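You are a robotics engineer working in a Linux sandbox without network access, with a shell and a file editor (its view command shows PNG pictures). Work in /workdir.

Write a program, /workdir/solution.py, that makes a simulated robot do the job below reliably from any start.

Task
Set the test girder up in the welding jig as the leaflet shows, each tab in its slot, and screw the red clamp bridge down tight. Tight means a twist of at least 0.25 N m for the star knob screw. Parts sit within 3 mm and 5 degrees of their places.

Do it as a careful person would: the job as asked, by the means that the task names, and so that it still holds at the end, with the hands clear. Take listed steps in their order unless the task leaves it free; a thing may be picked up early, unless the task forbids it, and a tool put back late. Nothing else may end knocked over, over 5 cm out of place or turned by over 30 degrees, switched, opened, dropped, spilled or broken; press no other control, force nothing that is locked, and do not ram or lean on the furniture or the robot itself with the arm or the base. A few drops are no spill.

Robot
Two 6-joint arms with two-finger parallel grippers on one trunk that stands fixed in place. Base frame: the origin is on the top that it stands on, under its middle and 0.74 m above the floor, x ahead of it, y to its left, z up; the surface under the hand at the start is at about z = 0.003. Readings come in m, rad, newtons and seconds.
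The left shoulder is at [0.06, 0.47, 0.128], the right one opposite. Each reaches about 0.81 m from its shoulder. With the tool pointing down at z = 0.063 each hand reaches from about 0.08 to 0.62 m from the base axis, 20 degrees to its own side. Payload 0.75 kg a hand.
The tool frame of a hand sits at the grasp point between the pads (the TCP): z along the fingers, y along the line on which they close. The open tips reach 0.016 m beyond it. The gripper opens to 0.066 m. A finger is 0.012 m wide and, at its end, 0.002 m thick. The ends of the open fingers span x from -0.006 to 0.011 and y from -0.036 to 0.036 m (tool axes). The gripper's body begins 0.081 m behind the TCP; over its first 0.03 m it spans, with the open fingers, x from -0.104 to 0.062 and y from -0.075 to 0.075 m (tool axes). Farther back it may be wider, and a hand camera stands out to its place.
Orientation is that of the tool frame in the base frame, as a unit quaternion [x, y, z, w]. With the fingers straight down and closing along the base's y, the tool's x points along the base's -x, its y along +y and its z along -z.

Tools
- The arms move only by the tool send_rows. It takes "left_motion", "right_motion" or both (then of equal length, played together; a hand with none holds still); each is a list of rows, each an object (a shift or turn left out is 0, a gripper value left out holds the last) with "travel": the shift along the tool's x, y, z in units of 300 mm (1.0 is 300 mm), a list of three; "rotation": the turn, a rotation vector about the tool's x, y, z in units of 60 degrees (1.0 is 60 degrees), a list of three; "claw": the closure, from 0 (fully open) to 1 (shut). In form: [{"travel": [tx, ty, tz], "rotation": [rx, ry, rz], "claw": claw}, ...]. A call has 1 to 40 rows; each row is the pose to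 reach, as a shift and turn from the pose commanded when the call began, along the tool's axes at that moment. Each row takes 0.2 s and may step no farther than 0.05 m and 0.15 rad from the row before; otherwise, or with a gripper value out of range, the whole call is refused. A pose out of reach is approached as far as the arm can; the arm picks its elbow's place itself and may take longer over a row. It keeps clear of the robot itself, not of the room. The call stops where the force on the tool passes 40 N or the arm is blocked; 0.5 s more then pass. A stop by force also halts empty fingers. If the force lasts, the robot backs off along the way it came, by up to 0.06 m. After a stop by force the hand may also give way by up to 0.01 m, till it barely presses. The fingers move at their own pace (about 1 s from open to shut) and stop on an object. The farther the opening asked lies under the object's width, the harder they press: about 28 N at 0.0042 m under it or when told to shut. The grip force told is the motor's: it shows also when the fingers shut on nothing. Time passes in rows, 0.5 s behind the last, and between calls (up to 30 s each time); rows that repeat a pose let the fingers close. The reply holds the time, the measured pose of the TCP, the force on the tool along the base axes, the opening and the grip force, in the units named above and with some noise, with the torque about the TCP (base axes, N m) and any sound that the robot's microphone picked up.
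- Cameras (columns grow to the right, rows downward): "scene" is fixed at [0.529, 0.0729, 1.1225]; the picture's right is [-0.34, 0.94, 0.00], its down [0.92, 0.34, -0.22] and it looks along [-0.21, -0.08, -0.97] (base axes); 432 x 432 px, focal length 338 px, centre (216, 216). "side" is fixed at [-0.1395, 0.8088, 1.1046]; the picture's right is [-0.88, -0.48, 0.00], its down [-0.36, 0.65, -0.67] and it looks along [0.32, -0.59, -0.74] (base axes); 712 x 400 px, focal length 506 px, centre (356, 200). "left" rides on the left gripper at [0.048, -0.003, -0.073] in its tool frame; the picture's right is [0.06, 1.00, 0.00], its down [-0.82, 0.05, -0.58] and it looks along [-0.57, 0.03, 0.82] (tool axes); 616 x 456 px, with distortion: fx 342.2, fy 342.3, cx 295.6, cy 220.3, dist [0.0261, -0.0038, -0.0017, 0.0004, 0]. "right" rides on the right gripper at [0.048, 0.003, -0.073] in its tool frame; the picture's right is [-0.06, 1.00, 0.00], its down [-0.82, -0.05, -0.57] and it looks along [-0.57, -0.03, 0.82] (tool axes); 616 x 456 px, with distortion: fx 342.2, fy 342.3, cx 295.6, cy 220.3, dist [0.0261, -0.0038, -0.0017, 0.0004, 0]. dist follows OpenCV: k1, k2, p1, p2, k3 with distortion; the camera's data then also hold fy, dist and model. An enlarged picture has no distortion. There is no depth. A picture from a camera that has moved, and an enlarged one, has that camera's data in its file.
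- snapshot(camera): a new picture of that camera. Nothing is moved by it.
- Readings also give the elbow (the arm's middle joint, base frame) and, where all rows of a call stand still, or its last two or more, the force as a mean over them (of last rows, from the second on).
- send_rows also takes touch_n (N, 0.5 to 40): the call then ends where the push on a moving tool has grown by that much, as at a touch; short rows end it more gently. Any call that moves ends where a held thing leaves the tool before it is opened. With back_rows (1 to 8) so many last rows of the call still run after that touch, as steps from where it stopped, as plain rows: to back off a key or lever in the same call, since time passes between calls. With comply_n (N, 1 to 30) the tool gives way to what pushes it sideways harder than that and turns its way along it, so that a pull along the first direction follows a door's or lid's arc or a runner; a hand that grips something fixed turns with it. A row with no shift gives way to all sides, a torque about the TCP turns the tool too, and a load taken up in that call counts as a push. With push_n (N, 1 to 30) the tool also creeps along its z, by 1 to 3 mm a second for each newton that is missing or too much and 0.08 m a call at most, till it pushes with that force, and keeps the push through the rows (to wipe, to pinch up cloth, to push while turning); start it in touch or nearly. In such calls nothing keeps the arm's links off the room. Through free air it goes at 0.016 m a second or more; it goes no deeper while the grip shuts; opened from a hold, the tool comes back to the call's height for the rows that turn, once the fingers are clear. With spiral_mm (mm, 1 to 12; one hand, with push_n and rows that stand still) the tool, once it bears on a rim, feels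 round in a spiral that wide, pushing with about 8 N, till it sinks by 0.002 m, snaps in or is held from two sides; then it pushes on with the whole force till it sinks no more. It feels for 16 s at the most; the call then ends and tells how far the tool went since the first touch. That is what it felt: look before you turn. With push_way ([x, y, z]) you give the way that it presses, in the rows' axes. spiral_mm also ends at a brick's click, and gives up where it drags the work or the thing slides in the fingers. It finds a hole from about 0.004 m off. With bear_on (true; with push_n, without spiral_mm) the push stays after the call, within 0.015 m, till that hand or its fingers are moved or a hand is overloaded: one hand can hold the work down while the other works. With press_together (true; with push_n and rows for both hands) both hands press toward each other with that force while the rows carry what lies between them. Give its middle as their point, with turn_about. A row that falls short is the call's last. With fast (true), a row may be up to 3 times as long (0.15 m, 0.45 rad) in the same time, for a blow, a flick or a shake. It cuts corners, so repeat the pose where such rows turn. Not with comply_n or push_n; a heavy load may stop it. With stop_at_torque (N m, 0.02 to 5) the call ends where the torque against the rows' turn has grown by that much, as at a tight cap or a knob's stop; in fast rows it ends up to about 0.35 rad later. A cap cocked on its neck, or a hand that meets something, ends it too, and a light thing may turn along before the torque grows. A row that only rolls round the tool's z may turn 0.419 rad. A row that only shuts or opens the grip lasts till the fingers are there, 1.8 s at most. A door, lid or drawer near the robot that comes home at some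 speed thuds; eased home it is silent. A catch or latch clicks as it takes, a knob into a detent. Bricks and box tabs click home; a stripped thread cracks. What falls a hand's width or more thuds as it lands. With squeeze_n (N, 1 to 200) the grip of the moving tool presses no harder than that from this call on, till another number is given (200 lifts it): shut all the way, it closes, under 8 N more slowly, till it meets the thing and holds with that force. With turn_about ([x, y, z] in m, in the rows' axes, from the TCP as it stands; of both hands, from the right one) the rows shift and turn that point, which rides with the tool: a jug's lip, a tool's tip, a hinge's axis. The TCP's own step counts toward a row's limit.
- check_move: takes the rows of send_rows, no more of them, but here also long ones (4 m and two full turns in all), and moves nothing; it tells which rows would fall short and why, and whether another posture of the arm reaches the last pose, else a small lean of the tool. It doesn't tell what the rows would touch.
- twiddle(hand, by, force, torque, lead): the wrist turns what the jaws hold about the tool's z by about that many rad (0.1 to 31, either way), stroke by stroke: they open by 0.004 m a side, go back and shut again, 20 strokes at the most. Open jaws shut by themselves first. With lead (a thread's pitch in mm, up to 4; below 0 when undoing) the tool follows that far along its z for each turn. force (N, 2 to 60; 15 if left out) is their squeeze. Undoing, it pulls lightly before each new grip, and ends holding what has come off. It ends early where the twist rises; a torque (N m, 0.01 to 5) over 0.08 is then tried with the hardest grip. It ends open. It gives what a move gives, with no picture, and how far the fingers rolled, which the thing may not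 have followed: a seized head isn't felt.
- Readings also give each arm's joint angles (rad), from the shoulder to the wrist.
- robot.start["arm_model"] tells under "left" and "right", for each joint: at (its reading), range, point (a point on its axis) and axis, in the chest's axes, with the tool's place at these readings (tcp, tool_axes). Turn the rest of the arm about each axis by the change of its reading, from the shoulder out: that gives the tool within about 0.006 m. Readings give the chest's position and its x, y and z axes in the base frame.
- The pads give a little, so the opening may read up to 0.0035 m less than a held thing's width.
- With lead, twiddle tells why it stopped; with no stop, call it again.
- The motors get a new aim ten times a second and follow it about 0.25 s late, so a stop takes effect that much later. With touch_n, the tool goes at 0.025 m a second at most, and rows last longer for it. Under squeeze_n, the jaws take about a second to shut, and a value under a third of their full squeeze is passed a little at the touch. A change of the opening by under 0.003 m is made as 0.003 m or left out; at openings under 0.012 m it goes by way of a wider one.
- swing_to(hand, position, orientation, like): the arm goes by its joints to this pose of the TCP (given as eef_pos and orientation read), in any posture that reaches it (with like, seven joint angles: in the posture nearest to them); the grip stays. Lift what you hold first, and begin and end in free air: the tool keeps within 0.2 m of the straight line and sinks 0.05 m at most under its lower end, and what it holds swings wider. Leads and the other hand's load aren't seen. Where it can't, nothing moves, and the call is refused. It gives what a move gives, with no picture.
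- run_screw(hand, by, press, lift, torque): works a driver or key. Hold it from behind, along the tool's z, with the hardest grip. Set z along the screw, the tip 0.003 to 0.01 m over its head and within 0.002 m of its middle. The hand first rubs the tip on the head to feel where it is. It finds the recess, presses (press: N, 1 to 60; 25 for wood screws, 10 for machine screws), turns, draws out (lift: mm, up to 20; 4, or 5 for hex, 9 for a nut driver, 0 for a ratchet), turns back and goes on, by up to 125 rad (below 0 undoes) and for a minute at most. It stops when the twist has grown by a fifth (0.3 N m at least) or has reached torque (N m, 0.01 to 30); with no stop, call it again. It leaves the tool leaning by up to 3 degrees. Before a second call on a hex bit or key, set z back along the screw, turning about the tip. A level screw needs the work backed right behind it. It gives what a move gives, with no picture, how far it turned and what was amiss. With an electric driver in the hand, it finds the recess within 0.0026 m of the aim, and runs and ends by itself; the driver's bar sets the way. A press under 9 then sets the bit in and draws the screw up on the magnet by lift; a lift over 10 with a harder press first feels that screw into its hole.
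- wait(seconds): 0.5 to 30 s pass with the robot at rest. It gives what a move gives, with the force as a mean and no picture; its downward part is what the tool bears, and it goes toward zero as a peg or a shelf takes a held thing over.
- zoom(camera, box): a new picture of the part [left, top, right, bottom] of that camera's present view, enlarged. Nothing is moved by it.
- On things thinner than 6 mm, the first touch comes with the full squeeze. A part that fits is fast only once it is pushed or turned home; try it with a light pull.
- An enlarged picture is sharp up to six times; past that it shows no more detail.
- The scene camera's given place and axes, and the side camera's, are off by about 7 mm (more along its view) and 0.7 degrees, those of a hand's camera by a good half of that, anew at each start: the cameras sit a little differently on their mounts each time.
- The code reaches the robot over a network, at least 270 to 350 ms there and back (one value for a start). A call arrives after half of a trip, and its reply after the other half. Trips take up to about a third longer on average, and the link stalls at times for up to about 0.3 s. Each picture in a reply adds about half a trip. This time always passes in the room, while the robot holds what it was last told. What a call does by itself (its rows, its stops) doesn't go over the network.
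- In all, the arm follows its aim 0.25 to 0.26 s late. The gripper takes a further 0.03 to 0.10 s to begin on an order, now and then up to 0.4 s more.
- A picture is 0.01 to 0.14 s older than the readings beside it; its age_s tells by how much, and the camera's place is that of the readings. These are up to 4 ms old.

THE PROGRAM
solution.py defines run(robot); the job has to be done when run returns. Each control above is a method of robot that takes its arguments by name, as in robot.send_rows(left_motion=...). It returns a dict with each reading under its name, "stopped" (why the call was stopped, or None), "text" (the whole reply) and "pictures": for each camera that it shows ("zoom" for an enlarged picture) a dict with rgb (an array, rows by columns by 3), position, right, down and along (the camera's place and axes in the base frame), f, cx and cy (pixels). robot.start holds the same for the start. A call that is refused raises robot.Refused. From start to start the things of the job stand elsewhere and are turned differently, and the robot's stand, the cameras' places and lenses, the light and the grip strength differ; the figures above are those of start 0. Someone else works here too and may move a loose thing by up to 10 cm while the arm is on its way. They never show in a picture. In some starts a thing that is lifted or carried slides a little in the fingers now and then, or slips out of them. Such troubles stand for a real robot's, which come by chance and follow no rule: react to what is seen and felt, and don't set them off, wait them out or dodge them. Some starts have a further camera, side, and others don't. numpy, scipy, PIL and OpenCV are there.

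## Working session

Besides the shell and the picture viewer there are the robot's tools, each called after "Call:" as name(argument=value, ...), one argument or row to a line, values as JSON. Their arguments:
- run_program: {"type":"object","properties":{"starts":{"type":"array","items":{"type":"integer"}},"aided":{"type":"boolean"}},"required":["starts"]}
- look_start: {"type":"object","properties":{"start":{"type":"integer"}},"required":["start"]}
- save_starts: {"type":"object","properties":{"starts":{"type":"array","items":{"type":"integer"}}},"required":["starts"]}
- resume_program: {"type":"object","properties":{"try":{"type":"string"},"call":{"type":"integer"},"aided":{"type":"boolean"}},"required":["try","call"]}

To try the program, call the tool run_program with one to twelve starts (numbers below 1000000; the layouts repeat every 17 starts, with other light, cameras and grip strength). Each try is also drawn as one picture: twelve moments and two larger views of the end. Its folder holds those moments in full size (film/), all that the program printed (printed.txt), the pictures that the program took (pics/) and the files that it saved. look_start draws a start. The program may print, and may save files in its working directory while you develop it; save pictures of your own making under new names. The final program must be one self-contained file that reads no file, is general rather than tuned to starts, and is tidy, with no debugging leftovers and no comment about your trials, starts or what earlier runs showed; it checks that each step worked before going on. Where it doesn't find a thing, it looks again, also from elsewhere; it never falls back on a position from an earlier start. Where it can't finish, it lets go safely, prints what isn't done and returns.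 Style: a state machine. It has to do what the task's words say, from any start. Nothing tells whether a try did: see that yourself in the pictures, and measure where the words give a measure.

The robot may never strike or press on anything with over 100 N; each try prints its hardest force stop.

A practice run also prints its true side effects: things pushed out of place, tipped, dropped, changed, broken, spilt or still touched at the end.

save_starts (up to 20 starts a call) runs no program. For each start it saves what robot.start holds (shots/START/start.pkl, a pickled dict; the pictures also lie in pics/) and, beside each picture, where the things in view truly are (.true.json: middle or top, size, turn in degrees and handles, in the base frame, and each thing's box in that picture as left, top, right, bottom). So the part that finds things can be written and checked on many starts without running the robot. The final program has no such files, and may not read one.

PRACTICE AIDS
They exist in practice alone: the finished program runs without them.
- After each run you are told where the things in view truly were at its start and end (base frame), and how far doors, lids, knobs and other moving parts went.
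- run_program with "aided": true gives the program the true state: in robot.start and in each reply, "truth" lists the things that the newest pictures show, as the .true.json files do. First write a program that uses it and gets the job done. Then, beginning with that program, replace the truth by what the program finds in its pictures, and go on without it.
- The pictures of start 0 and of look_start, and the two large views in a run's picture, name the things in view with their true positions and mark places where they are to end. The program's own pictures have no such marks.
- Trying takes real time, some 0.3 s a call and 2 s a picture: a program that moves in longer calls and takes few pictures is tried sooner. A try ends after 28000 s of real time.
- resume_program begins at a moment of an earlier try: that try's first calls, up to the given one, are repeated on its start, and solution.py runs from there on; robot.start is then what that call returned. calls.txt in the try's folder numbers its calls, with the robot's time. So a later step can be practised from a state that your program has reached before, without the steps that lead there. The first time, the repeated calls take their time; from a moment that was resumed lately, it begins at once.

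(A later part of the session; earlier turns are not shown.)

```bash
cd /workdir && sed -n 1,5p runs/036_start300/calls.txt | cut -c1-250; awk '{print}' runs/036_start300/calls.txt | sed -n 780,1130p | cut -c1-60 | grep -vE "snapshot|zoom" | awk '{printf "%s | ", $0; if (NR%3==0) print ""}' | head -120; ls runs/036_start300/pics | head; ls runs/036_start300/film; cat dev/pics.py; cat dev/show.py
```

```text
1 0.9 s swing_to
2 2.0 s swing_to
3 6.6 s send_rows
4 13.1 s send_rows
5 13.4 s snapshot
780 1711.3 s send_rows | 781 1713.3 s send_rows | 782 1715.2 s send_rows | 
783 1717.0 s send_rows | 784 1718.5 s send_rows | 785 1720.2 s send_rows | 
786 1722.4 s send_rows | 788 1730.5 s send_rows | 789 1732.2 s send_rows | 
792 1738.5 s send_rows | 793 1741.9 s send_rows | 794 1746.2 s send_rows | 
797 1750.8 s send_rows | 798 1752.2 s send_rows | 801 1758.0 s send_rows | 
804 1764.4 s send_rows | 807 1769.0 s send_rows | 808 1770.5 s send_rows | 
809 1771.9 s send_rows | 810 1784.8 s send_rows | 811 1785.8 s swing_to | 
814 1792.7 s send_rows | 817 1800.1 s send_rows | 818 1805.1 s send_rows | 
821 1812.7 s send_rows | 822 1817.7 s send_rows | 823 1822.8 s send_rows | 
826 1827.9 s send_rows | 827 1829.3 s send_rows | 828 1846.4 s send_rows | 
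829 1847.4 s swing_to | 832 1852.4 s send_rows | 835 1859.4 s send_rows | 
836 1864.3 s send_rows | 839 1872.2 s send_rows | 840 1877.2 s send_rows | 
843 1882.1 s send_rows | 844 1883.5 s send_rows | 845 1900.6 s send_rows | 
846 1901.6 s swing_to | 849 1906.7 s send_rows | 852 1913.6 s send_rows | 
853 1918.6 s send_rows | 854 1923.6 s send_rows | 857 1931.5 s send_rows | 
858 1936.5 s send_rows | 859 1941.5 s send_rows | 862 1952.4 s send_rows | 
863 1959.1 s send_rows | 864 1965.7 s send_rows | 867 1972.5 s wait | 
868 1978.7 s send_rows | 869 1984.2 s send_rows | 870 1986.1 s wait | 
871 1995.8 s send_rows | 872 1997.7 s send_rows | 873 2001.1 s send_rows | 
874 2005.2 s send_rows | 875 2009.2 s send_rows | 876 2012.0 s send_rows | 
877 2013.2 s send_rows | 878 2014.5 s send_rows | 879 2016.7 s send_rows | 
881 2020.1 s send_rows | 882 2021.3 s send_rows | 884 2030.8 s send_rows | 
886 2036.4 s send_rows | 887 2037.6 s send_rows | 889 2041.5 s send_rows | 
890 2043.3 s send_rows | 891 2045.4 s send_rows | 892 2047.4 s send_rows | 
893 2048.7 s send_rows | 894 2050.7 s send_rows | 895 2052.5 s send_rows | 
897 2060.6 s send_rows | 898 2066.6 s send_rows | 901 2072.8 s send_rows | 
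902 2077.7 s send_rows | 905 2084.3 s send_rows | 908 2088.8 s send_rows | 
909 2091.1 s send_rows | 910 2093.1 s send_rows | 911 2095.2 s send_rows | 
912 2097.2 s send_rows | 913 2099.2 s send_rows | 914 2101.1 s send_rows | 
915 2103.1 s send_rows | 916 2105.2 s send_rows | 917 2107.2 s send_rows | 
918 2109.2 s send_rows | 921 2116.5 s send_rows | 924 2121.2 s send_rows | 
925 2122.4 s send_rows | 928 2126.1 s send_rows | 929 2127.5 s send_rows | 
930 2129.8 s send_rows | 933 2138.3 s send_rows | 934 2144.4 s send_rows | 
935 2145.7 s send_rows | 937 2155.7 s send_rows | 939 2161.6 s send_rows | 
940 2162.8 s send_rows | 942 2166.9 s send_rows | 943 2168.9 s send_rows | 
944 2170.9 s send_rows | 945 2172.8 s send_rows | 946 2173.9 s send_rows | 
947 2175.0 s swing_to | 948 2176.8 s wait | 949 2177.8 s send_rows | 
950 2180.1 s send_rows | 951 2184.4 s send_rows | 952 2185.7 s send_rows | 
954 2191.3 s send_rows | 955 2192.6 s send_rows | 957 2196.7 s send_rows | 
958 2198.8 s send_rows | 959 2200.6 s send_rows | 960 2202.4 s send_rows | 
961 2203.6 s send_rows | 962 2204.9 s send_rows | 963 2206.1 s send_rows | 
964 2208.0 s send_rows | 966 2214.9 s send_rows | 967 2218.2 s send_rows | 
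968 2219.3 s swing_to | 969 2221.1 s wait | 970 2225.6 s send_rows | 
971 2227.4 s send_rows | 973 2231.1 s send_rows | 975 2235.8 s send_rows | 
977 2249.2 s send_rows | 979 2255.6 s send_rows | 980 2256.8 s send_rows | 
982 2260.9 s send_rows | 983 2262.9 s send_rows | 984 2264.8 s send_rows | 
985 2266.8 s send_rows | 986 2268.0 s send_rows | 987 2269.4 s send_rows | 
988 2271.2 s send_rows | 989 2274.2 s send_rows | 991 2282.7 s send_rows | 
992 2289.3 s send_rows | 995 2296.6 s send_rows | 996 2302.0 s send_rows | 
999 2310.4 s send_rows | 1000 2315.8 s send_rows | 1003 2320.9 s send_rows | 
1004 2322.8 s send_rows | 1005 2324.2 s send_rows | 1008 2332.0 s send_rows | 
1011 2339.8 s send_rows | 1014 2345.2 s send_rows | 1015 2347.1 s send_rows | 
1016 2362.1 s send_rows | 1017 2363.2 s swing_to | 1020 2371.9 s send_rows | 
1021 2377.0 s send_rows | 1022 2382.0 s send_rows | 1025 2390.1 s send_rows | 
1026 2395.2 s send_rows | 1027 2400.2 s send_rows | 1030 2408.3 s send_rows | 
1031 2413.4 s send_rows | 1032 2418.4 s send_rows | 1035 2423.8 s send_rows | 
1036 2425.3 s send_rows | 1039 2430.1 s send_rows | 1040 2431.3 s send_rows | 
1041 2433.5 s send_rows | 1045 2446.0 s send_rows | 1047 2449.9 s send_rows | 
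1049 2453.1 s send_rows | 1051 2478.5 s send_rows | 1053 2489.4 s send_rows | 
1054 2490.6 s send_rows | 1056 2499.6 s send_rows | 1058 2510.1 s send_rows | 
1060 2514.6 s send_rows | 1062 2517.6 s send_rows | 1064 2541.4 s send_rows | 
1067 2555.2 s send_rows | 1068 2557.3 s send_rows | 1070 2567.8 s send_rows | 
1072 2571.8 s send_rows | 1074 2575.0 s send_rows | 1076 2600.0 s send_rows | 
1086 2618.6 s send_rows | 1088 2622.5 s send_rows | 1090 2625.7 s send_rows | 
1092 2646.3 s send_rows | 1094 2656.6 s send_rows | 1096 2666.5 s send_rows | 
1098 2672.8 s send_rows | 1100 2680.0 s send_rows | 1101 2681.9 s send_rows | 
1103 2691.5 s send_rows | 1105 2695.9 s send_rows | 1107 2698.8 s send_rows | 
1109 2720.3 s send_rows | 1119 2738.7 s send_rows | 1121 2742.8 s send_rows | 
1123 2745.8 s send_rows | 1125 2763.2 s send_rows | 1127 2774.1 s send_rows | 
1130 2787.1 s send_rows | 000_left.json
000_left.png
000_right.json
000_right.png
000_scene.json
000_scene.png
000_side.json
000_side.png
007_scene.json
007_scene.png
00_0s.png
01_102s.png
02_178s.png
03_352s.png
04_678s.png
05_939s.png
06_1286s.png
07_1584s.png
08_2184s.png
09_2865s.png
10_3138s.png
11_3501s.png
import sys,glob,cv2,numpy as np
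run,cols,size=sys.argv[1],int(sys.argv[2]),int(sys.argv[3]); ims=[]
for c in sys.argv[4:]:
    f=sorted(glob.glob(f'/workdir/runs/{run}/pics/{int(c):03d}_*.png'))[0]; im=cv2.imread(f)
    s=size/max(im.shape[:2]); im=cv2.resize(im,None,fx=s,fy=s,interpolation=cv2.INTER_AREA)
    out=np.zeros((int(size*0.78) if 0 else size,size,3),np.uint8); out[:im.shape[0],:im.shape[1]]=im[:out.shape[0]]
    cv2.putText(out,f.split('/')[-1][:-4],(3,14),0,0.5,(0,255,255),1); ims.append(out)
while len(ims)%cols: ims.append(ims[0]*0)
cv2.imwrite('/tmp/s.png',np.vstack([np.hstack(ims[i:i+cols]) for i in range(0,len(ims),cols)]))
"""show.py run out cols size item...   item = call[:raw]; draws the last fit of that call, cropped round the part"""
import sys,glob,os; sys.path[:0]=['/workdir/dev']
import tracer; from tracer import *
from util import draw,mont,filepic
def picfile(run,n):
    calls=[int(l.split()[0]) for l in open(f'/workdir/runs/{run}/calls.txt') if l.split()[-1] in('snapshot','zoom')]
    fs=sorted([f for f in glob.glob(f'/workdir/runs/{run}/pics/*.png') if not os.path.basename(f).startswith('000')],key=lambda f:int(os.path.basename(f).split('_')[0]))
    return fs[calls.index(n)-len(calls)]
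def view_of(run,f):
    d=load(f); v=d['view']; n=int(os.path.basename(f)[:4])
    p=filepic(picfile(run,n)); w=View(p); v.rgb,v.smooth,v.grain=w.rgb,w.smooth,w.grain
    return d,v
def crop(run,item,size,half=None):
    n,*opt=item.split(':'); tag=[o for o in opt if o not in('raw','all','full')]
    fs=sorted(glob.glob(f'/workdir/runs/{run}/fit/{int(n):04d}_{tag[0] if tag else "track"}*.pkl'),key=lambda f:('seated' not in f,os.path.getmtime(f))) or glob.glob(f'/workdir/runs/{run}/fit/{int(n):04d}_*.pkl')
    d,v=view_of(run,fs[-1]); B=d['bodies']; sc=3
    v.rgb0=v.rgb; g=np.clip(v.rgb/255,0,1)**0.65*255; v.rgb=g
    if 'raw' in opt or not B: im=cv2.resize(g[:,:,::-1].astype(np.uint8),None,fx=sc,fy=sc,interpolation=cv2.INTER_CUBIC)
    elif 'all' in opt: im=draw(v,[b for b in B+d['others'] if len(b.shape.samples)],[],sc)
    else: im=draw(v,B,d['others'],sc)
    if B and 'full' not in opt:
        px=v.project(apply(B[0].pose,B[0].shape.hull))*sc; px=np.clip(px,0,(im.shape[1],im.shape[0])); c=(px.min(0)+px.max(0))/2; h=min(np.ptp(px,axis=0).max()*0.62+20,im.shape[0]/2)
        c=np.clip(c,h,(im.shape[1]-h,im.shape[0]-h)); im=im[int(c[1]-h):int(c[1]+h),int(c[0]-h):int(c[0]+h)]
    return cv2.resize(im,(size,size*im.shape[0]//im.shape[1]),interpolation=cv2.INTER_AREA)
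if __name__=='__main__':
    run,cols,size=sys.argv[1],int(sys.argv[2]),int(sys.argv[3]); items=sys.argv[4:]
    mont([crop(run,i,size) for i in items],'/tmp/s.png',cols,None,items)
```

```bash
cd /workdir && cat > dev/pc.py <<'E'
"""pc.py run cols size from to step : pictures by call number"""
import sys,glob,os,cv2,numpy as np
run,cols,size=sys.argv[1],int(sys.argv[2]),int(sys.argv[3])
L=[l.split() for l in open(f'/workdir/runs/{run}/calls.txt')]
calls=[(int(l[0]),l[1]) for l in L if l[-1] in('snapshot','zoom')]
fs=sorted([f for f in glob.glob(f'/workdir/runs/{run}/pics/*.png') if not os.path.basename(f).startswith('000')],key=lambda f:int(os.path.basename(f).split('_')[0]))
fs=fs[-len(calls):]
if sys.argv[4]=='list': sel=[i for i,(c,t) in enumerate(calls) if str(c) in sys.argv[5:]]
else:
    a,b,st=map(int,sys.argv[4:7]); sel=[i for i,(c,t) in enumerate(calls) if a<=c<=b][::st]
ims=[]
for i in sel:
    im=cv2.imread(fs[i]); im=(np.clip(im/255,0,1)**0.7*255).astype(np.uint8)
    s=min(size/im.shape[1],size*0.75/im.shape[0]); im=cv2.resize(im,None,fx=s,fy=s,interpolation=cv2.INTER_AREA)
    out=np.zeros((int(size*0.75)+1,size,3),np.uint8); out[:im.shape[0],:im.shape[1]]=im
    cv2.putText(out,f'{calls[i][0]} {calls[i][1]}s '+os.path.basename(fs[i])[:-4].split('_')[1],(3,14),0,0.45,(0,255,255),1); ims.append(out)
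while len(ims)%cols: ims.append(ims[0]*0)
cv2.imwrite('/tmp/s.png',np.vstack([np.hstack(ims[i:i+cols]) for i in range(0,len(ims),cols)]))
print(len(sel))
E
python dev/pc.py 036_start300 7 260 690 900 2
```

```text
40
```

View /tmp/s.png

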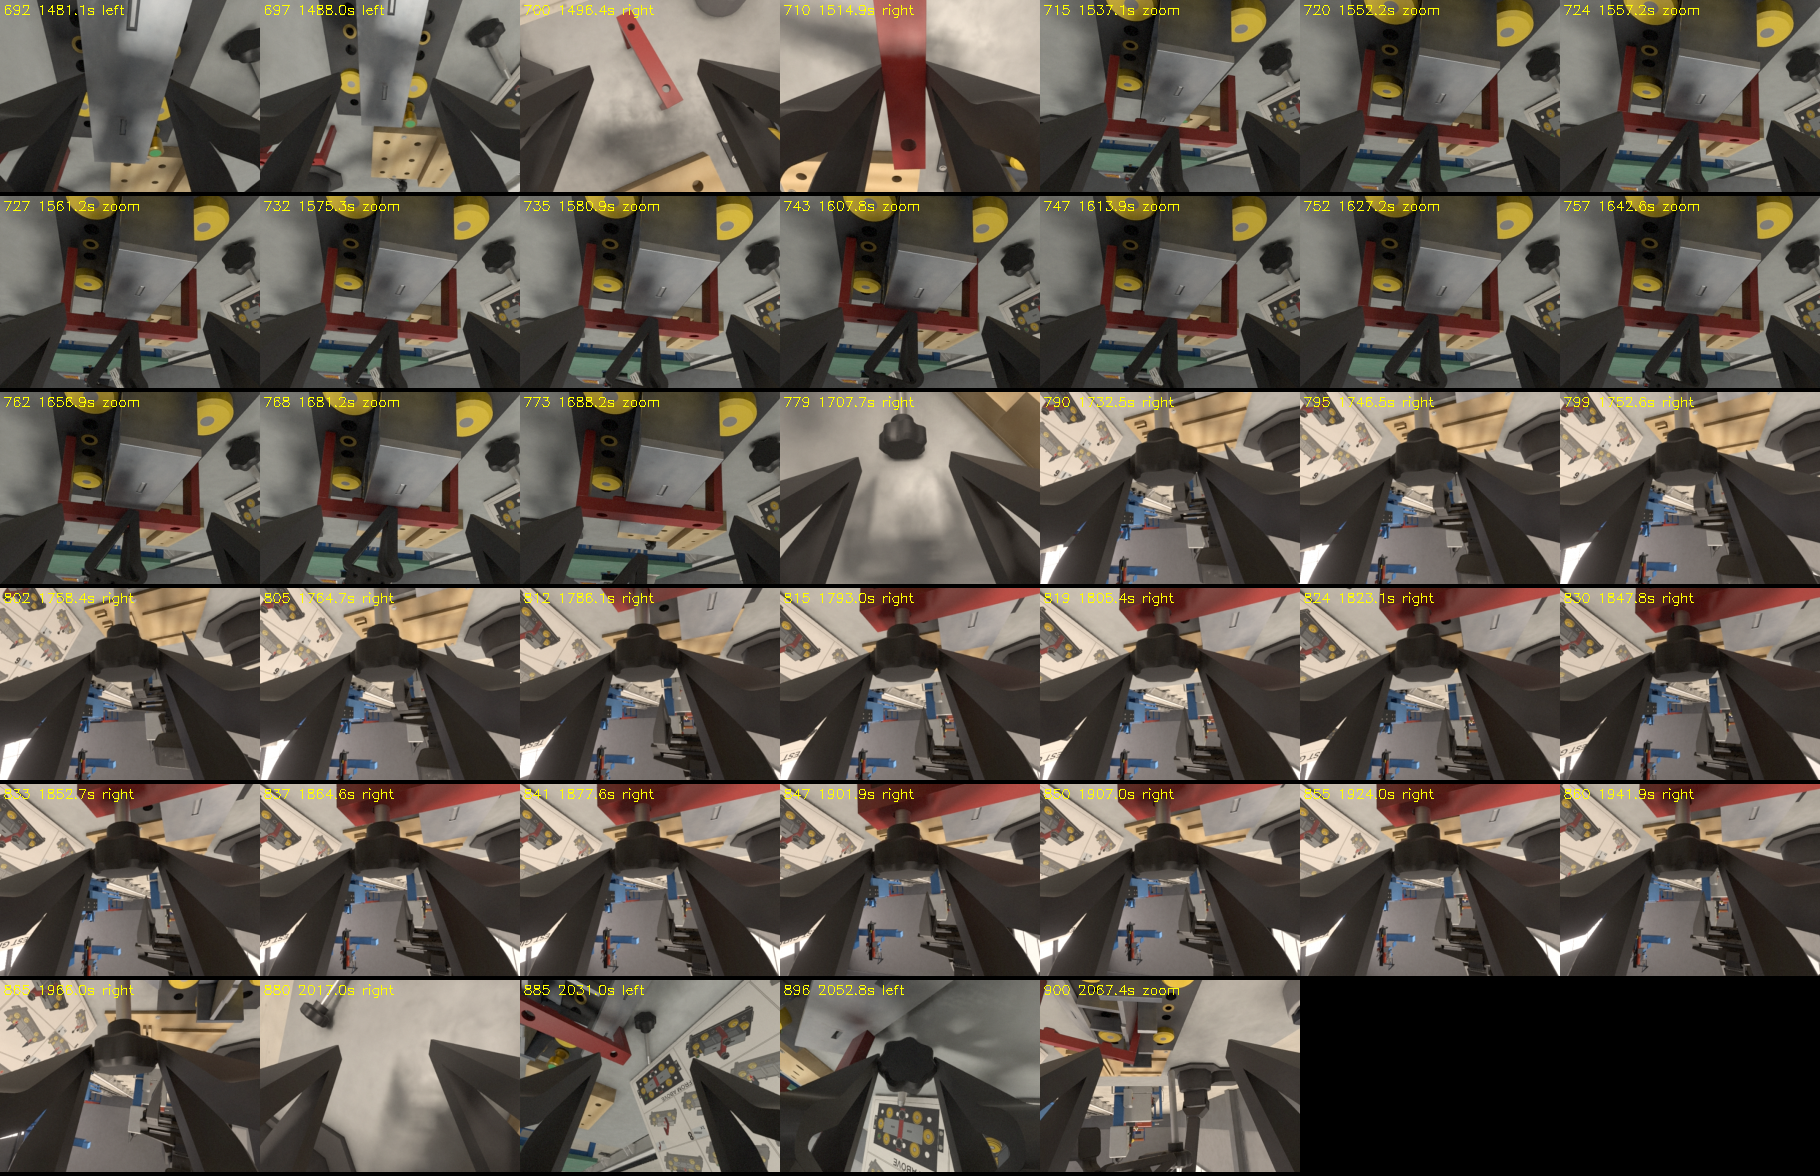

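```bash
cd /workdir && python dev/pc.py 036_start300 6 310 800 886 1
```

```text
34
```

View /tmp/s.png

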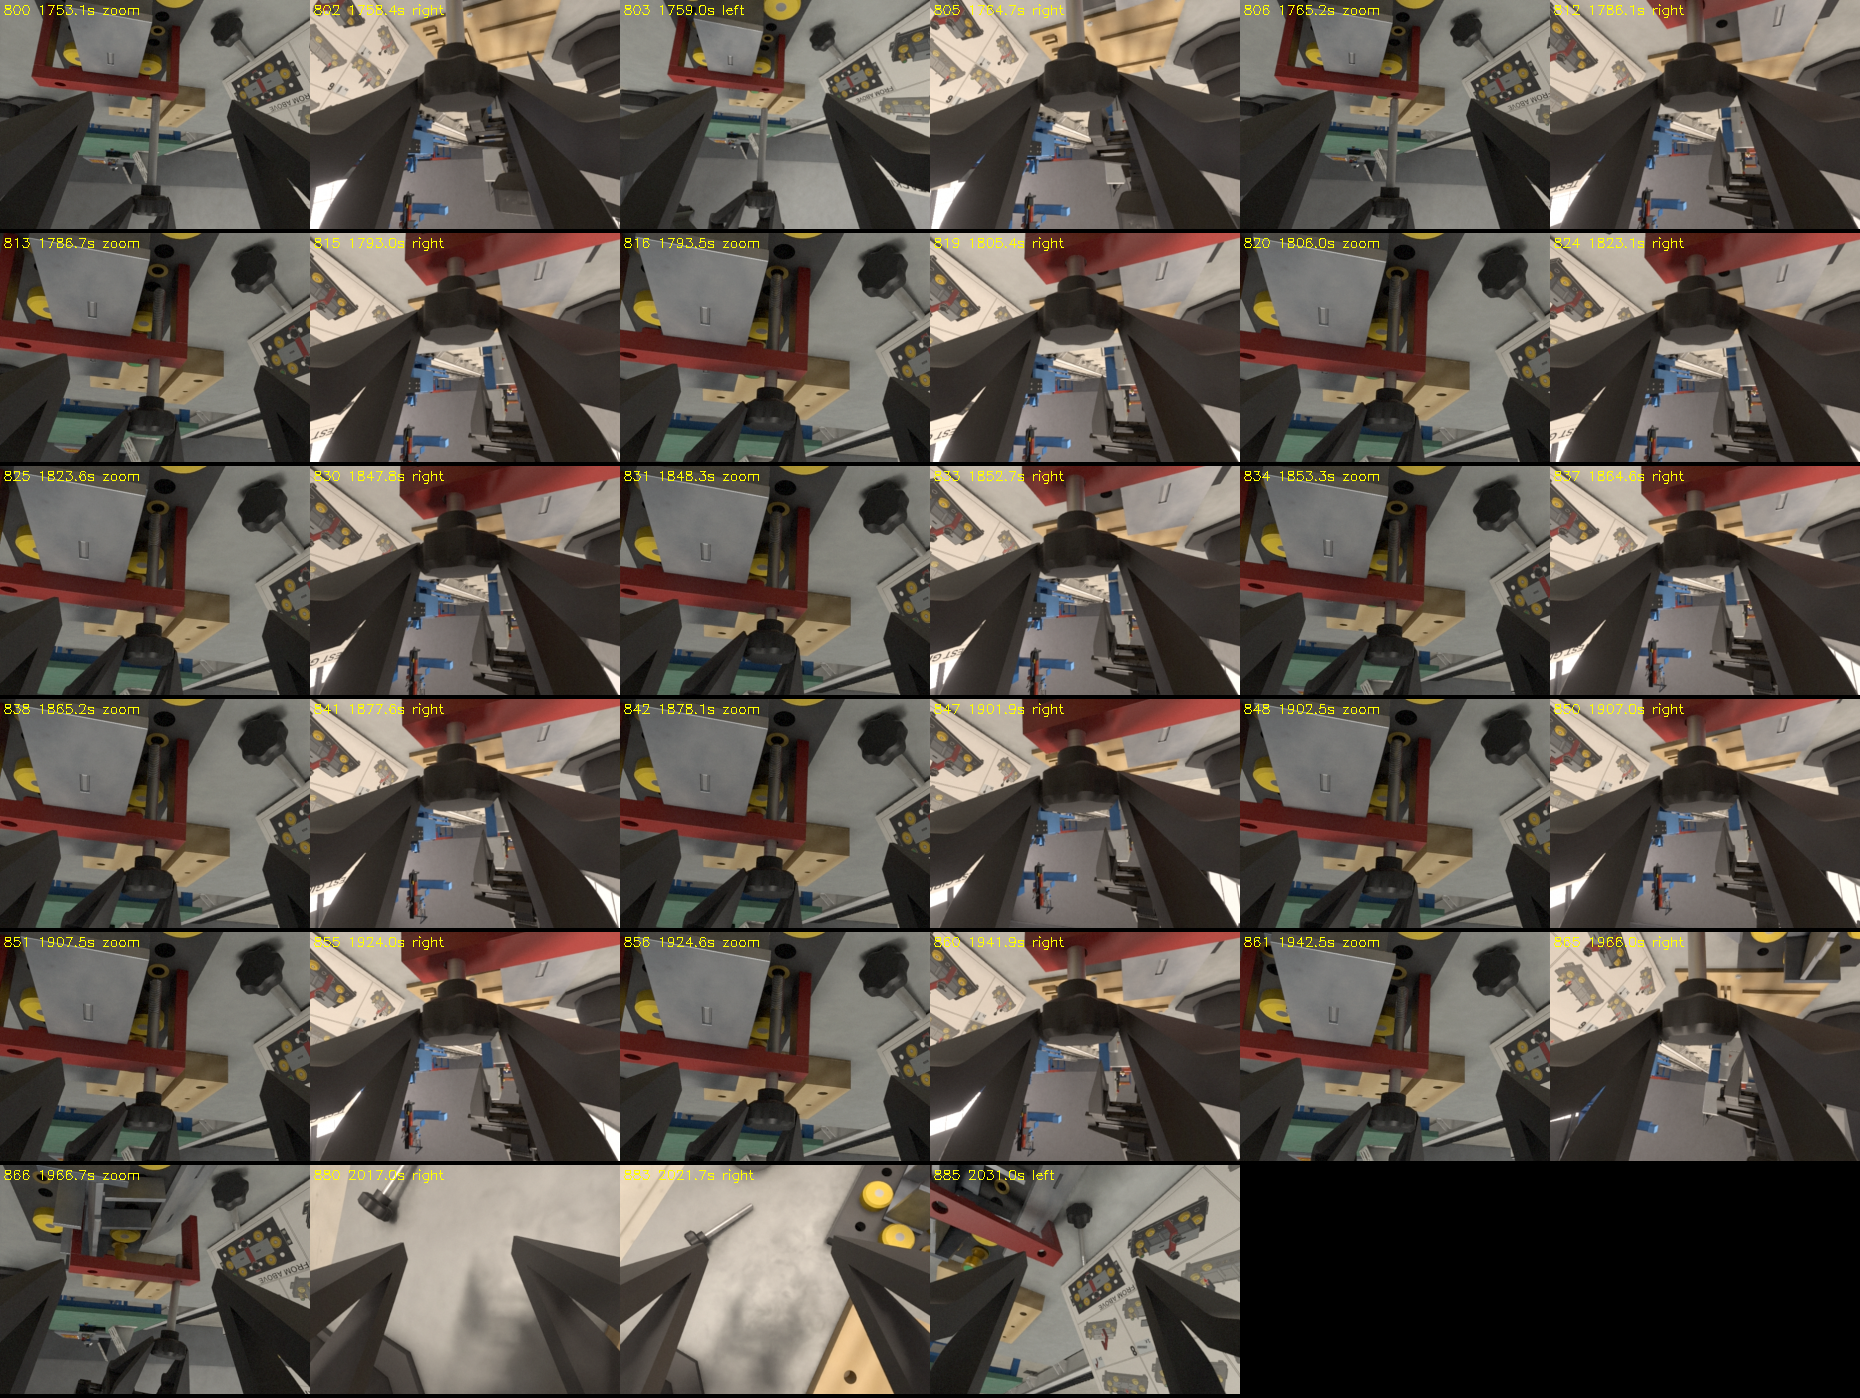

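```bash
cd /workdir && cat src/i_job.py
```

```text
from h_crew import *  # dev

# ---------------------------------------------------------------- the job

PATIENCE = 24
STROKE = 6 * 2 * math.pi / 7
# The wrist's own friction counts in its reading, so both lie above the 0.25 N m that the screws need.
TWIST_NEEDED, TWIST_AIMED = 0.42, 0.58


class Job(Crew):
    """The state machine: each state is a method that returns the next one."""

    def __init__(self, robot):
        super().__init__(robot)
        self.planner = Planner(self.world, self.arms)
        self.move = self.giver = self.lost = None
        self.gates, self.tight = [], []
        self.tries = self.retreats = self.progress = self.setbacks = 0
        self.ready = self.searched = False

    def run(self, state):
        while state:
            try:
                state = state()
            except (Trouble, self.robot.Refused) as trouble:
                print(f"Trouble: {trouble}")
                state = self.recover if self.patient() else self.give_up

    def patient(self):
        """Count one more attempt; returns whether the job has moved on lately."""
        done = sum(bool(part.seat) for part in self.world.parts) + len(self.tight)
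        self.setbacks = 0 if done > self.progress else self.setbacks + 1
        self.progress = max(self.progress, done)
        return self.setbacks < PATIENCE

    # -- getting to know the place

    def wake(self):
        for arm in self.arms:
            arm.sync()
        return self.survey

    def survey(self):
        world = self.world
        for view in self.overviews():
            if not world.jig:
                world.find_jig(view)
            if world.jig and world.anchor(view, world.jig):
                world.find_fixtures(view)
                world.find_missing(view)
                if world.rack and world.block and world.leaflet:
                    break
        if not world.jig or not world.rack:
            raise Trouble("the jig or the rack is not to be seen")
        return self.learn_arms

    def learn_arms(self):
        world, views = self.world, []
        for arm in self.arms:
            views += self.calibrate(arm)
            self.travel(arm, arm.rest)
        world.pole.pose = pose(np.mean([arm.foot.place - arm.footing for arm in self.arms], axis=0))
        for fixture in world.fixtures[1:]:
            fit = align(views, [fixture], world.bodies(fixture), fixture.middle, spread((2, 2, 0.05), (0, 0, 0.5)))
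            if fit.support > 0.2:
                for body in [fixture] + [p for p in world.parts if p.distance(fixture, 3 * MM) < 3 * MM]:
                    body.pose = fit.moved(body.pose)
        self.ready = True
        return self.take_stock(views)

    def take_stock(self, views):
        """Make sure of every part, so that none stands unseen in the arms' way."""
        world = self.world
        self.settle_doubts()
        for view in views:
            world.find_missing(view, world.jig.place, 0.3)
        self.settle_doubts()
        self.sweep(NEEDED, None)
        return self.choose

    def search(self):
        """Look again for the parts that the next step needs, and at what seems to be in their way."""
        world, seats = self.world, self.world.open_seats()
        kind, loose = seats[0].kind, [part for part in world.parts if not part.seat]
        wanted = [part for part in loose if part.kind is kind] + [Body(kind.shape, seat.pose) for seat in seats]
        for part in loose:
            if part in wanted or (part.shape.paint != PLAIN and min(part.distance(b, 0.03) for b in wanted) < 0.03):
                self.examine(part)
        if world.missing(kind):
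            view = self.scene_view()
            world.anchor(view, world.jig)
            world.find_missing(view)
            self.settle_doubts()
        self.seek(kind)
        self.searched = True
        return self.choose

    def retrace(self):
        kind, self.lost = self.lost, None
        self.seek(kind)
        return self.choose

    def shove(self):
        """Push a part that no grip suits, or that lies in the way, out of its tight place."""
        self.searched = False
        found = self.planner.next_shove(self.world.open_seats())
        if not found:
            return self.search
        part, stance, shift = found
        arm = stance.arm
        self.make_way(arm, [stance.q])
        arm.spread_fingers(0)
        self.travel(arm, arm.joints_for(shifted(stance.tool, Z * SHOVE_RISE)))
        self.sight(arm, part.spot)
        arm.poise(shifted(stance.tool, Z * 15 * MM), -Z, [PINCH], 1.2 * MM)
        if arm.advance(stance.tool, -Z, 0) < 3 * MM:
            arm.reach(shifted(arm.tool(), shift + unit(shift) * 3 * MM), 15 * MM, 0.004)
            part.pose = shifted(part.pose, shift)
        arm.reach(shifted(arm.tool(), Z * SHOVE_RISE - unit(shift) * 5 * MM), 10 * MM)
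        part.doubtful = True
        self.examine(part)
        return self.choose

    # -- one part

    def choose(self):
        seats = self.world.open_seats()
        if not self.patient():
            return self.give_up
        if self.lost:
            return self.retrace
        self.settle_doubts()
        for part in self.world.parts:
            self.move = part.leans and self.planner.again(part, part.seat)
            if self.move:
                return self.grasp
        if not seats:
            return self.tighten
        known = any(part.kind is seats[0].kind and not part.seat for part in self.world.parts)
        self.move = self.planner.next_move(seats) if known else None
        if self.move:
            self.searched = False
            return self.inspect
        return self.shove if known and self.searched else self.search

    def inspect(self):
        """Look at the part and its neighbours from near by, and plan the move again."""
        part, seat = self.move.part, self.move.seat
        self.make_way(self.move.pick.arm, [self.move.pick.q])
        was_seated, part.seat = part.seat, None
        if not self.examine(part, self.move.pick) or (not was_seated and self.world.claim(part)):
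            return self.choose
        self.move = self.planner.again(part, seat)
        return self.grasp if self.move else self.choose

    def hover(self):
        """Bring the open hand before the part, and look at it from there."""
        part, pick = self.move.part, self.move.pick
        arm = pick.arm
        self.make_way(arm, [pick.q])
        self.travel(arm, arm.joints_for(pick.tool @ pose(-Z * pick.back)))
        arm.spread_fingers(pick.opening)
        return self.sight(arm, part.spot)

    def straddle(self):
        """Bring the open fingers to both sides of the part; returns the tool's pose that was aimed at."""
        part, pick = self.move.part, self.move.pick
        arm, tool = pick.arm, part.twin_near(pick.at) @ pick.local
        way, play = tool[:3, 2], (pick.opening - pick.grip.width) / 2
        arm.poise(shifted(tool, -way * 20 * MM), way, [PINCH], play / 4)
        short = arm.advance(tool, way, 0)
        if short > 1.5 * MM and arm.advance(tool, way, min(short, 5 * MM), 1.5) > 4 * MM:
            raise Trouble(f"the fingers do not get down to the {part.name}")
        return tool

    def grasp(self):
        part, pick = self.move.part, self.move.pick
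        arm, view = pick.arm, self.hover()
        if part.seat:
            self.world.check_seated([view], part.kind)
            if not part.leans:
                return self.choose
        else:
            guesses = part.near(part.cov + part.loose(1.2, 1.5)), part.near(part.loose(5, 6), 5)
            if self.world.follow([view], part, *guesses, least=0.27 if pick.grip.width < 8 * MM else 0.38) is False:
                raise Trouble(f"the {part.name} is no longer where it was")
        tool = self.straddle()
        arm.spread_fingers(0)
        if not self.holds(arm):
            raise Trouble(f"the fingers did not close on the {part.name}")
        off = apply(inv(arm.tool()), apply(tool, PINCH)) - PINCH
        if part.seat:
            arm.take(part, inv(arm.tool()) @ part.pose)
            return self.straighten
        arm.take(part, part.kind.twin_near(pose(off * (1, 0, 1)) @ inv(pick.grip.tool), inv(tool) @ part.pose))
        if self.giver:
            giver, self.giver = self.giver, None
            self.withdraw(giver)
        else:
            self.tries = self.retreats = 0
            arm.reach(shifted(arm.tool(), Z * pick.rise), 5 * MM)
        return self.carry

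    def straighten(self):
        """Stand a plate up that has tipped in its slot."""
        part, arm = self.move.part, self.move.pick.arm
        arm.reach(slid_to(part.seat.pose, part.pose) @ inv(arm.hold), 1.2 * MM, 2 * MM)
        part.seat = None
        return self.release

    def holds(self, arm):
        width = self.move.pick.grip.width
        return 0.7 * width - 1.5 * MM < arm.width < width + 6 * MM

    def gauge(self, arm, gate=None, odds=3):
        """Measure how a part lies in the fingers, given the odds against its having slid.

        At a gate the other hand looks too; where the two views disagree, each gives way as far as it is in doubt.
        """
        part, world = arm.load, self.world
        if not self.holds(arm):
            raise Trouble(f"the {part.name} has left the fingers")
        own, *other = views = self.views(arm, bool(gate))
        world.check_seated(views, gate and gate.guide)
        arm.trim(own)
        slack = [own.slack(part.spot) + view.slack(part.spot) for view in other]
        edge_on = not gate and arm.width < 8 * MM
        fit = world.track(views, part, *arm.slides(odds)[:1 if edge_on else None], slack=slack)
        if gate and fit is False:
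            fit = world.track(views, part, *arm.swings(), slack=slack, least=0.45)
            fit = fit or world.track(views, part, arm.slides(odds)[0], slack=slack, least=0.2)
            if fit is False:
                raise Trouble(f"the {part.name} is not where it should be in the fingers")
        arm.hold = inv(arm.tool()) @ part.pose
        if gate and fit:
            step = own.slack(fit.pivot) @ np.linalg.solve(slack[0], fit.slips[1])
            arm.base, part.pose = nudged(arm.base, step, fit.pivot), nudged(part.pose, step, fit.pivot)

    def views(self, arm, watched):
        """The hand's own view of the moving part and, if it is watched, the other's view of it and of its seat."""
        part = self.move.part
        views = [self.sight(arm, part.spot)]
        if watched:
            corners = np.vstack([apply(at, part.shape.hull) for at in (part.pose, self.move.seat.pose)])
            size = max(0.17, 0.04 + norm(np.ptp(corners, axis=0)))
            views.append(self.sight(self.other(arm), (corners.min(0) + corners.max(0)) / 2, size))
        return views

    def goal(self, gate=None, height=None):
        """The pose of the moving part in its seat, or at a gate, or at a height in line with a gate."""
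        seat, place = self.move.seat, self.move.place
        at = seat.kind.twin_near(self.world.guided(seat, gate and gate.guide), place.tool @ place.arm.hold)
        if gate:
            at = shifted(at, seat.pose[:3, :3] @ np.r_[gate.shift[:2], gate.shift[2] if height is None else height])
        return at

    def carry(self):
        """See how the part lies in the fingers, and bring it over its seat with the other hand looking on."""
        move = self.move
        arm = move.pick.arm
        self.gauge(arm)
        found = self.planner.held(arm, move.pick.grip, [move.seat])
        return self.bring(*found) if found and (move.place or found[0].cost < HANDOVER) else self.offer

    def offer(self):
        """Hold the part out to the other hand, which can take it by a grip that suits the seat better."""
        move, arm = self.move, self.move.pick.arm
        end = self.planner.site(move.part, move.seat)
        places = [place for each in self.arms for place in end.shortlist(each)]
        handover = cheapest_handover(move.part, arm, Grip(inv(arm.hold), move.pick.grip.width, 0), places)
        stances = handover and self.planner.meeting(arm, self.other(arm), move.pick.grip, handover)
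        self.tries += 1
        if not stances or self.tries > 5:
            raise Trouble(f"the {move.part.name} can't be set as it is held")
        giving, taking = stances
        self.make_way(arm, [giving.q])
        self.travel(arm, giving.q)
        self.gauge(arm)
        if not finger_gap(Grip(inv(arm.hold), giving.grip.width, 0), Grip(taking.local, taking.grip.width, 0)):
            return self.offer
        self.giver, move.pick, move.place = giving, taking, handover.place
        return self.grasp

    def bring(self, place, seat):
        move, arm = self.move, place.arm
        move.place, move.seat = place, seat
        self.gates, self.tries = list(seat.gates), 0
        aside = seat.pose[:3, :3] @ (seat.gates[0].shift * (1, 1, 0)) if seat.gates else np.zeros(3)
        postures = [place.q, arm.joints_for(place.tool @ pose(-Z * place.back)),
                    arm.joints_for(shifted(place.tool, aside + Z * (place.rise + 5 * MM)))]
        self.make_way(arm, postures)
        self.travel(arm, postures[-1])
        if not seat.gates:
            return self.set_down
        self.watch(arm, Body(arm.load.shape, self.goal(seat.gates[-1])), postures)
        self.gauge(arm, seat.gates[0])
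        return self.line_up

    def line_up(self):
        """Bring the part to its next gate, as the cameras measure it."""
        arm, gate = self.move.pick.arm, self.gates[0]
        toes = Body(arm.load.shape, self.goal(gate)).toes
        for _ in range(3):
            arm.poise(self.goal(gate) @ inv(arm.hold), -Z, apply(arm.hold, toes), gate.play)
            self.gauge(arm, gate, 6)
            across, along = arm.miss(self.goal(gate) @ inv(arm.hold), -Z, apply(arm.hold, toes))
            if across < 1.4 * gate.play and abs(along) < 3.5 * MM:
                break
        if norm(gate.shift[:2]) > 2 * MM:
            self.gates.pop(0)
            return self.line_up
        return self.insert

    def insert(self):
        """Lower the part from its gate to the next one or into its seat, and feel for the way in if it stays up."""
        part, arm, gate = self.move.part, self.move.pick.arm, self.gates[0]
        last = len(self.gates) == 1
        goal = self.goal(gate, 0 if last else self.gates[1].shift[2] + 12 * MM)
        blocked = arm.advance(goal @ inv(arm.hold), -Z, 3 * MM) > 2.5 * MM
        if blocked and self.tries:
            arm.press(7, spiral_mm=2.5)
        self.gauge(arm, gate, 4 if blocked else 8)
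        toes = Body(part.shape, goal).toes
        miss = apply(part.pose, toes) - apply(goal, toes)
        heights = miss[:, 2]
        # Fingertips that reach past the part's underside touch down first; it then falls that little way.
        fall = min(4 * MM, -room(arm.fingers(goal @ inv(arm.hold), arm.width), self.world.fixtures, 0))
        down = max(heights.mean(), heights.max() - 2.2 * MM) < self.move.seat.proud + fall
        if (down and norm(miss.mean(0)[:2]) < 3.5 * MM) or (not last and heights.max() < 50 * MM):
            self.gates.pop(0)
            return self.release if last else self.line_up
        self.tries += 1
        arm.reach(shifted(arm.tool(), Z * (max(gate.shift[2] - heights.min(), 0) + 6 * MM)), 4 * MM, 0.004)
        self.gauge(arm, gate)
        if self.tries == 4 or not self.planner.held(arm, self.move.pick.grip, [self.move.seat]):
            self.world.suspect(self.move.seat, part)
            raise Trouble(f"the {part.name} does not go into its seat")
        return self.line_up

    def set_down(self):
        """Stand the part on a level top."""
        arm = self.move.pick.arm
        arm.poise(shifted(self.goal(), Z * 12 * MM) @ inv(arm.hold), -Z, [PINCH], 4 * MM)
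        arm.advance(self.goal() @ inv(arm.hold), -Z, 5 * MM)
        return self.release

    def release(self):
        self.withdraw(self.move.place)
        return self.verify

    @staticmethod
    def withdraw(stance):
        arm = stance.arm
        arm.relax()
        arm.take(None, None)
        arm.spread_fingers(max(stance.opening, 14 * MM))
        arm.reach(arm.tool() @ pose(-Z * stance.back), 10 * MM)

    def verify(self):
        """See whether the part has stayed where it was put."""
        move, world = self.move, self.world
        part, arm = move.part, move.pick.arm
        views = self.views(arm, bool(move.seat.gates))
        world.check_seated(views, *UPRIGHT_PLATES * (part.kind in UPRIGHT_PLATES))
        guesses = [part.near(part.loose(2, 3), 3)]
        if move.seat in world.open_seats():
            guesses += part.stands(slid_to(move.seat.pose, part.twin_near(move.seat.pose)))
        seen = world.track(views, part, *guesses, slack=[view.slack(part.spot) for view in views])
        if not seen and not self.examine(part):
            self.sweep([part.kind], part.spot)
        elif move.seat in world.open_seats() and not world.claim(part):
            part.failures.append((arm, move.pick.grip))
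        self.move = None
        return self.choose

    # -- the screws

    def tighten(self):
        """Bring a hand straight over a screw that is not tight yet."""
        slack = [part for part in self.world.seated(SCREW) if part not in self.tight]
        if not slack:
            return self.finish
        part = slack[0]
        site = self.planner.site(part, holds=[(arm, KNOB) for arm in self.arms])
        if not site.options:
            raise Trouble(f"no hand gets over the {part.name}")
        hold = min(site.options, key=lambda hold: site.options[hold][0].cost + part.failures.count(hold))
        stance = site.options[hold][0]
        stance.opening, stance.back = OPEN, 18 * MM
        self.move, self.tries = Move(part, stance, stance, part.seat, 0), 0
        stance.arm.spread_fingers(OPEN)
        other = self.other(stance.arm)
        self.travel(other, other.rest)
        self.hover()
        return self.turn

    def thread_left(self):
        """Measure how far the screw under the hand still has to go down."""
        part, arm = self.move.part, self.move.pick.arm
        guesses = [part.near(part.loose((0.4, 0.4, 2), 0.4)), part.near(part.loose((1, 1, 6), 1.5), 5)]
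        if not self.world.track([self.sight(arm, part.spot)], part, *guesses):
            part.seat = None
            raise Trouble(f"the {part.name} is not in its hole")
        return part.place[2] - JIG_TOP - BRIDGE_TOP

    def turn(self):
        """One stroke of the wrist: back with the fingers open, and on with the knob between them."""
        part, arm = self.move.part, self.move.pick.arm
        arm.spread_fingers(58 * MM)
        arm.roll(-STROKE / 2)
        before, left = part.place[2], self.thread_left()
        self.tries = 0 if part.place[2] < before - 0.6 * MM else self.tries + 1
        if self.tries > 4:
            return self.reseat if left > 7 * MM else self.recover
        arm.reach(part.twin_near(arm.tool() @ inv(KNOB.tool)) @ KNOB.tool, 2.5 * MM)
        arm.spread_fingers(0)
        if not self.holds(arm):
            raise Trouble(f"the fingers did not close on the {part.name}")
        resisted = arm.roll(STROKE / 2, 0.4 if left > 2.5 * MM else 0.12, stop_at_torque=0.15)
        return self.pull_tight if resisted or arm.twist > 0.2 else self.turn

    def reseat(self):
        """Take out a screw whose thread does not catch, to put it in anew."""
        part, pick = self.move.part, self.move.pick
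        pick.arm.reach(pick.arm.tool() @ pose(-Z * pick.back), 10 * MM)
        part.seat, self.move = None, self.planner.again(part, part.seat)
        return self.grasp if self.move and self.patient() else self.choose

    def pull_tight(self):
        """Turn on by small steps until the twist is well past what is asked, or the fingers slip."""
        part, pick = self.move.part, self.move.pick
        arm, most = pick.arm, 0.0
        for _ in range(20):
            if most > TWIST_AIMED or arm.twist < most - 0.15 or arm.command[5] > arm.limits[5, 1] - 0.1:
                break
            arm.roll(arm.command[5] + 0.04)
            most = max(most, arm.twist)
        arm.relax()
        arm.spread_fingers(58 * MM)
        if most < TWIST_NEEDED:
            return self.turn
        if self.thread_left() > 1.5 * MM:
            raise Trouble(f"the {part.name} jams above the bridge")
        self.tight.append(part)
        arm.reach(arm.tool() @ pose(-Z * pick.back), 10 * MM)
        self.move = None
        return self.choose

    # -- endings and mishaps

    def recover(self):
        """Get the hand clear after a trouble, and set down what it still holds."""
        if not self.ready:
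            return self.survey
        if not self.move:
            return self.choose
        part, pick = self.move.part, self.move.pick
        arm = pick.arm
        part.failures.append((arm, pick.grip))
        reply = self.robot.wait(seconds=1)
        for each in self.arms:
            each.read(reply)
        if arm.load and self.holds(arm):
            return self.put_back
        if arm.load:
            self.forget(part)
            self.lost = part.kind
            arm.take(None, None)
        if self.giver:
            self.move.pick, self.move.place, self.giver = self.giver, None, None
        else:
            self.move = None
        if clearance(arm, arm.q, self.obstacles(arm), 15 * MM) < 15 * MM:
            arm.spread_fingers(max(arm.width, pick.opening))
            arm.reach(arm.tool() @ pose(-Z * pick.back), 10 * MM)
        return self.carry if self.move else self.choose

    def put_back(self):
        """Lift the held part clear and take it to a berth, from where it can be picked up anew.

        If that fails it goes on a level top, and if that fails too, straight down.
        """
        part, pick = self.move.part, self.move.pick
        arm, self.retreats = pick.arm, self.retreats + 1
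        for _ in range(6):
            if self.retreats < 3 and clearance(arm, arm.q, self.obstacles(arm), 10 * MM) < 10 * MM:
                arm.reach(shifted(arm.tool(), Z * 20 * MM), 8 * MM)
        berths = [berth for berth in self.world.berths(part, part.place, 0)
                  if berth.on is not self.world.jig and self.retreats < (2 if berth.gates else 4)]
        found = self.planner.held(arm, pick.grip, berths)
        if found:
            return self.bring(*found)
        self.let_go(arm)
        return self.recover

    def let_go(self, arm):
        """Lower what an arm holds until it touches, and open the fingers."""
        for _ in range(4):
            height = arm.tool()[2, 3]
            if arm.press(3) or arm.tool()[2, 3] > height - 50 * MM:
                break
        arm.spread_fingers(arm.width + 12 * MM)
        arm.reach(arm.tool() @ pose(-Z * 50 * MM), 10 * MM)

    def give_up(self):
        for arm in self.arms:
            with contextlib.suppress(Trouble, self.robot.Refused):
                if arm.load:
                    self.let_go(arm)
            arm.take(None, None)
        return self.finish

    def finish(self):
        for arm in self.arms:
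            with contextlib.suppress(Trouble, self.robot.Refused):
                self.travel(arm, arm.rest)
        undone = [f"{count - len(self.world.seated(kind))} x {kind.name} not set" for kind, count in NEEDED.items()
                  if len(self.world.seated(kind)) < count]
        undone += [f"{2 - len(self.tight)} x {SCREW.name} not tight"] * (len(self.tight) < 2)
        print("Not done: " + "; ".join(undone) if undone else "The girder is set up and clamped.")


def run(robot):
    job = Job(robot)
    job.run(job.wake)
```

```bash
cd /workdir && cat > /tmp/z.py <<'E'
import sys,glob,os,cv2,numpy as np,json
run='036_start300'
L=[l.split() for l in open(f'/workdir/runs/{run}/calls.txt')]
calls=[int(l[0]) for l in L if l[-1] in('snapshot','zoom')]
fs=sorted([f for f in glob.glob(f'/workdir/runs/{run}/pics/*.png') if not os.path.basename(f).startswith('000')],key=lambda f:int(os.path.basename(f).split('_')[0]))[-len(calls):]
ims=[]
for c in (813,816,820,825,831,834,838,842,848,851,856,861):
    f=fs[calls.index(c)]; im=cv2.imread(f); h,w=im.shape[:2]
    im=(np.clip(im/255,0,1)**0.6*255).astype(np.uint8)[:, int(w*0.40):int(w*0.66)]
    im=cv2.resize(im,(155,int(155*im.shape[0]/im.shape[1])),interpolation=cv2.INTER_AREA); im=cv2.resize(im,(155,450))
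    cv2.putText(im,str(c),(3,14),0,0.5,(0,255,255),1); ims.append(im); print(c,f,w,h)
cv2.imwrite('/tmp/s.png',np.hstack(ims))
E
python /tmp/z.py | head -3
```

```text
813 /workdir/runs/036_start300/pics/874_zoom.png 616 456
816 /workdir/runs/036_start300/pics/877_zoom.png 616 456
820 /workdir/runs/036_start300/pics/881_zoom.png 616 456
```

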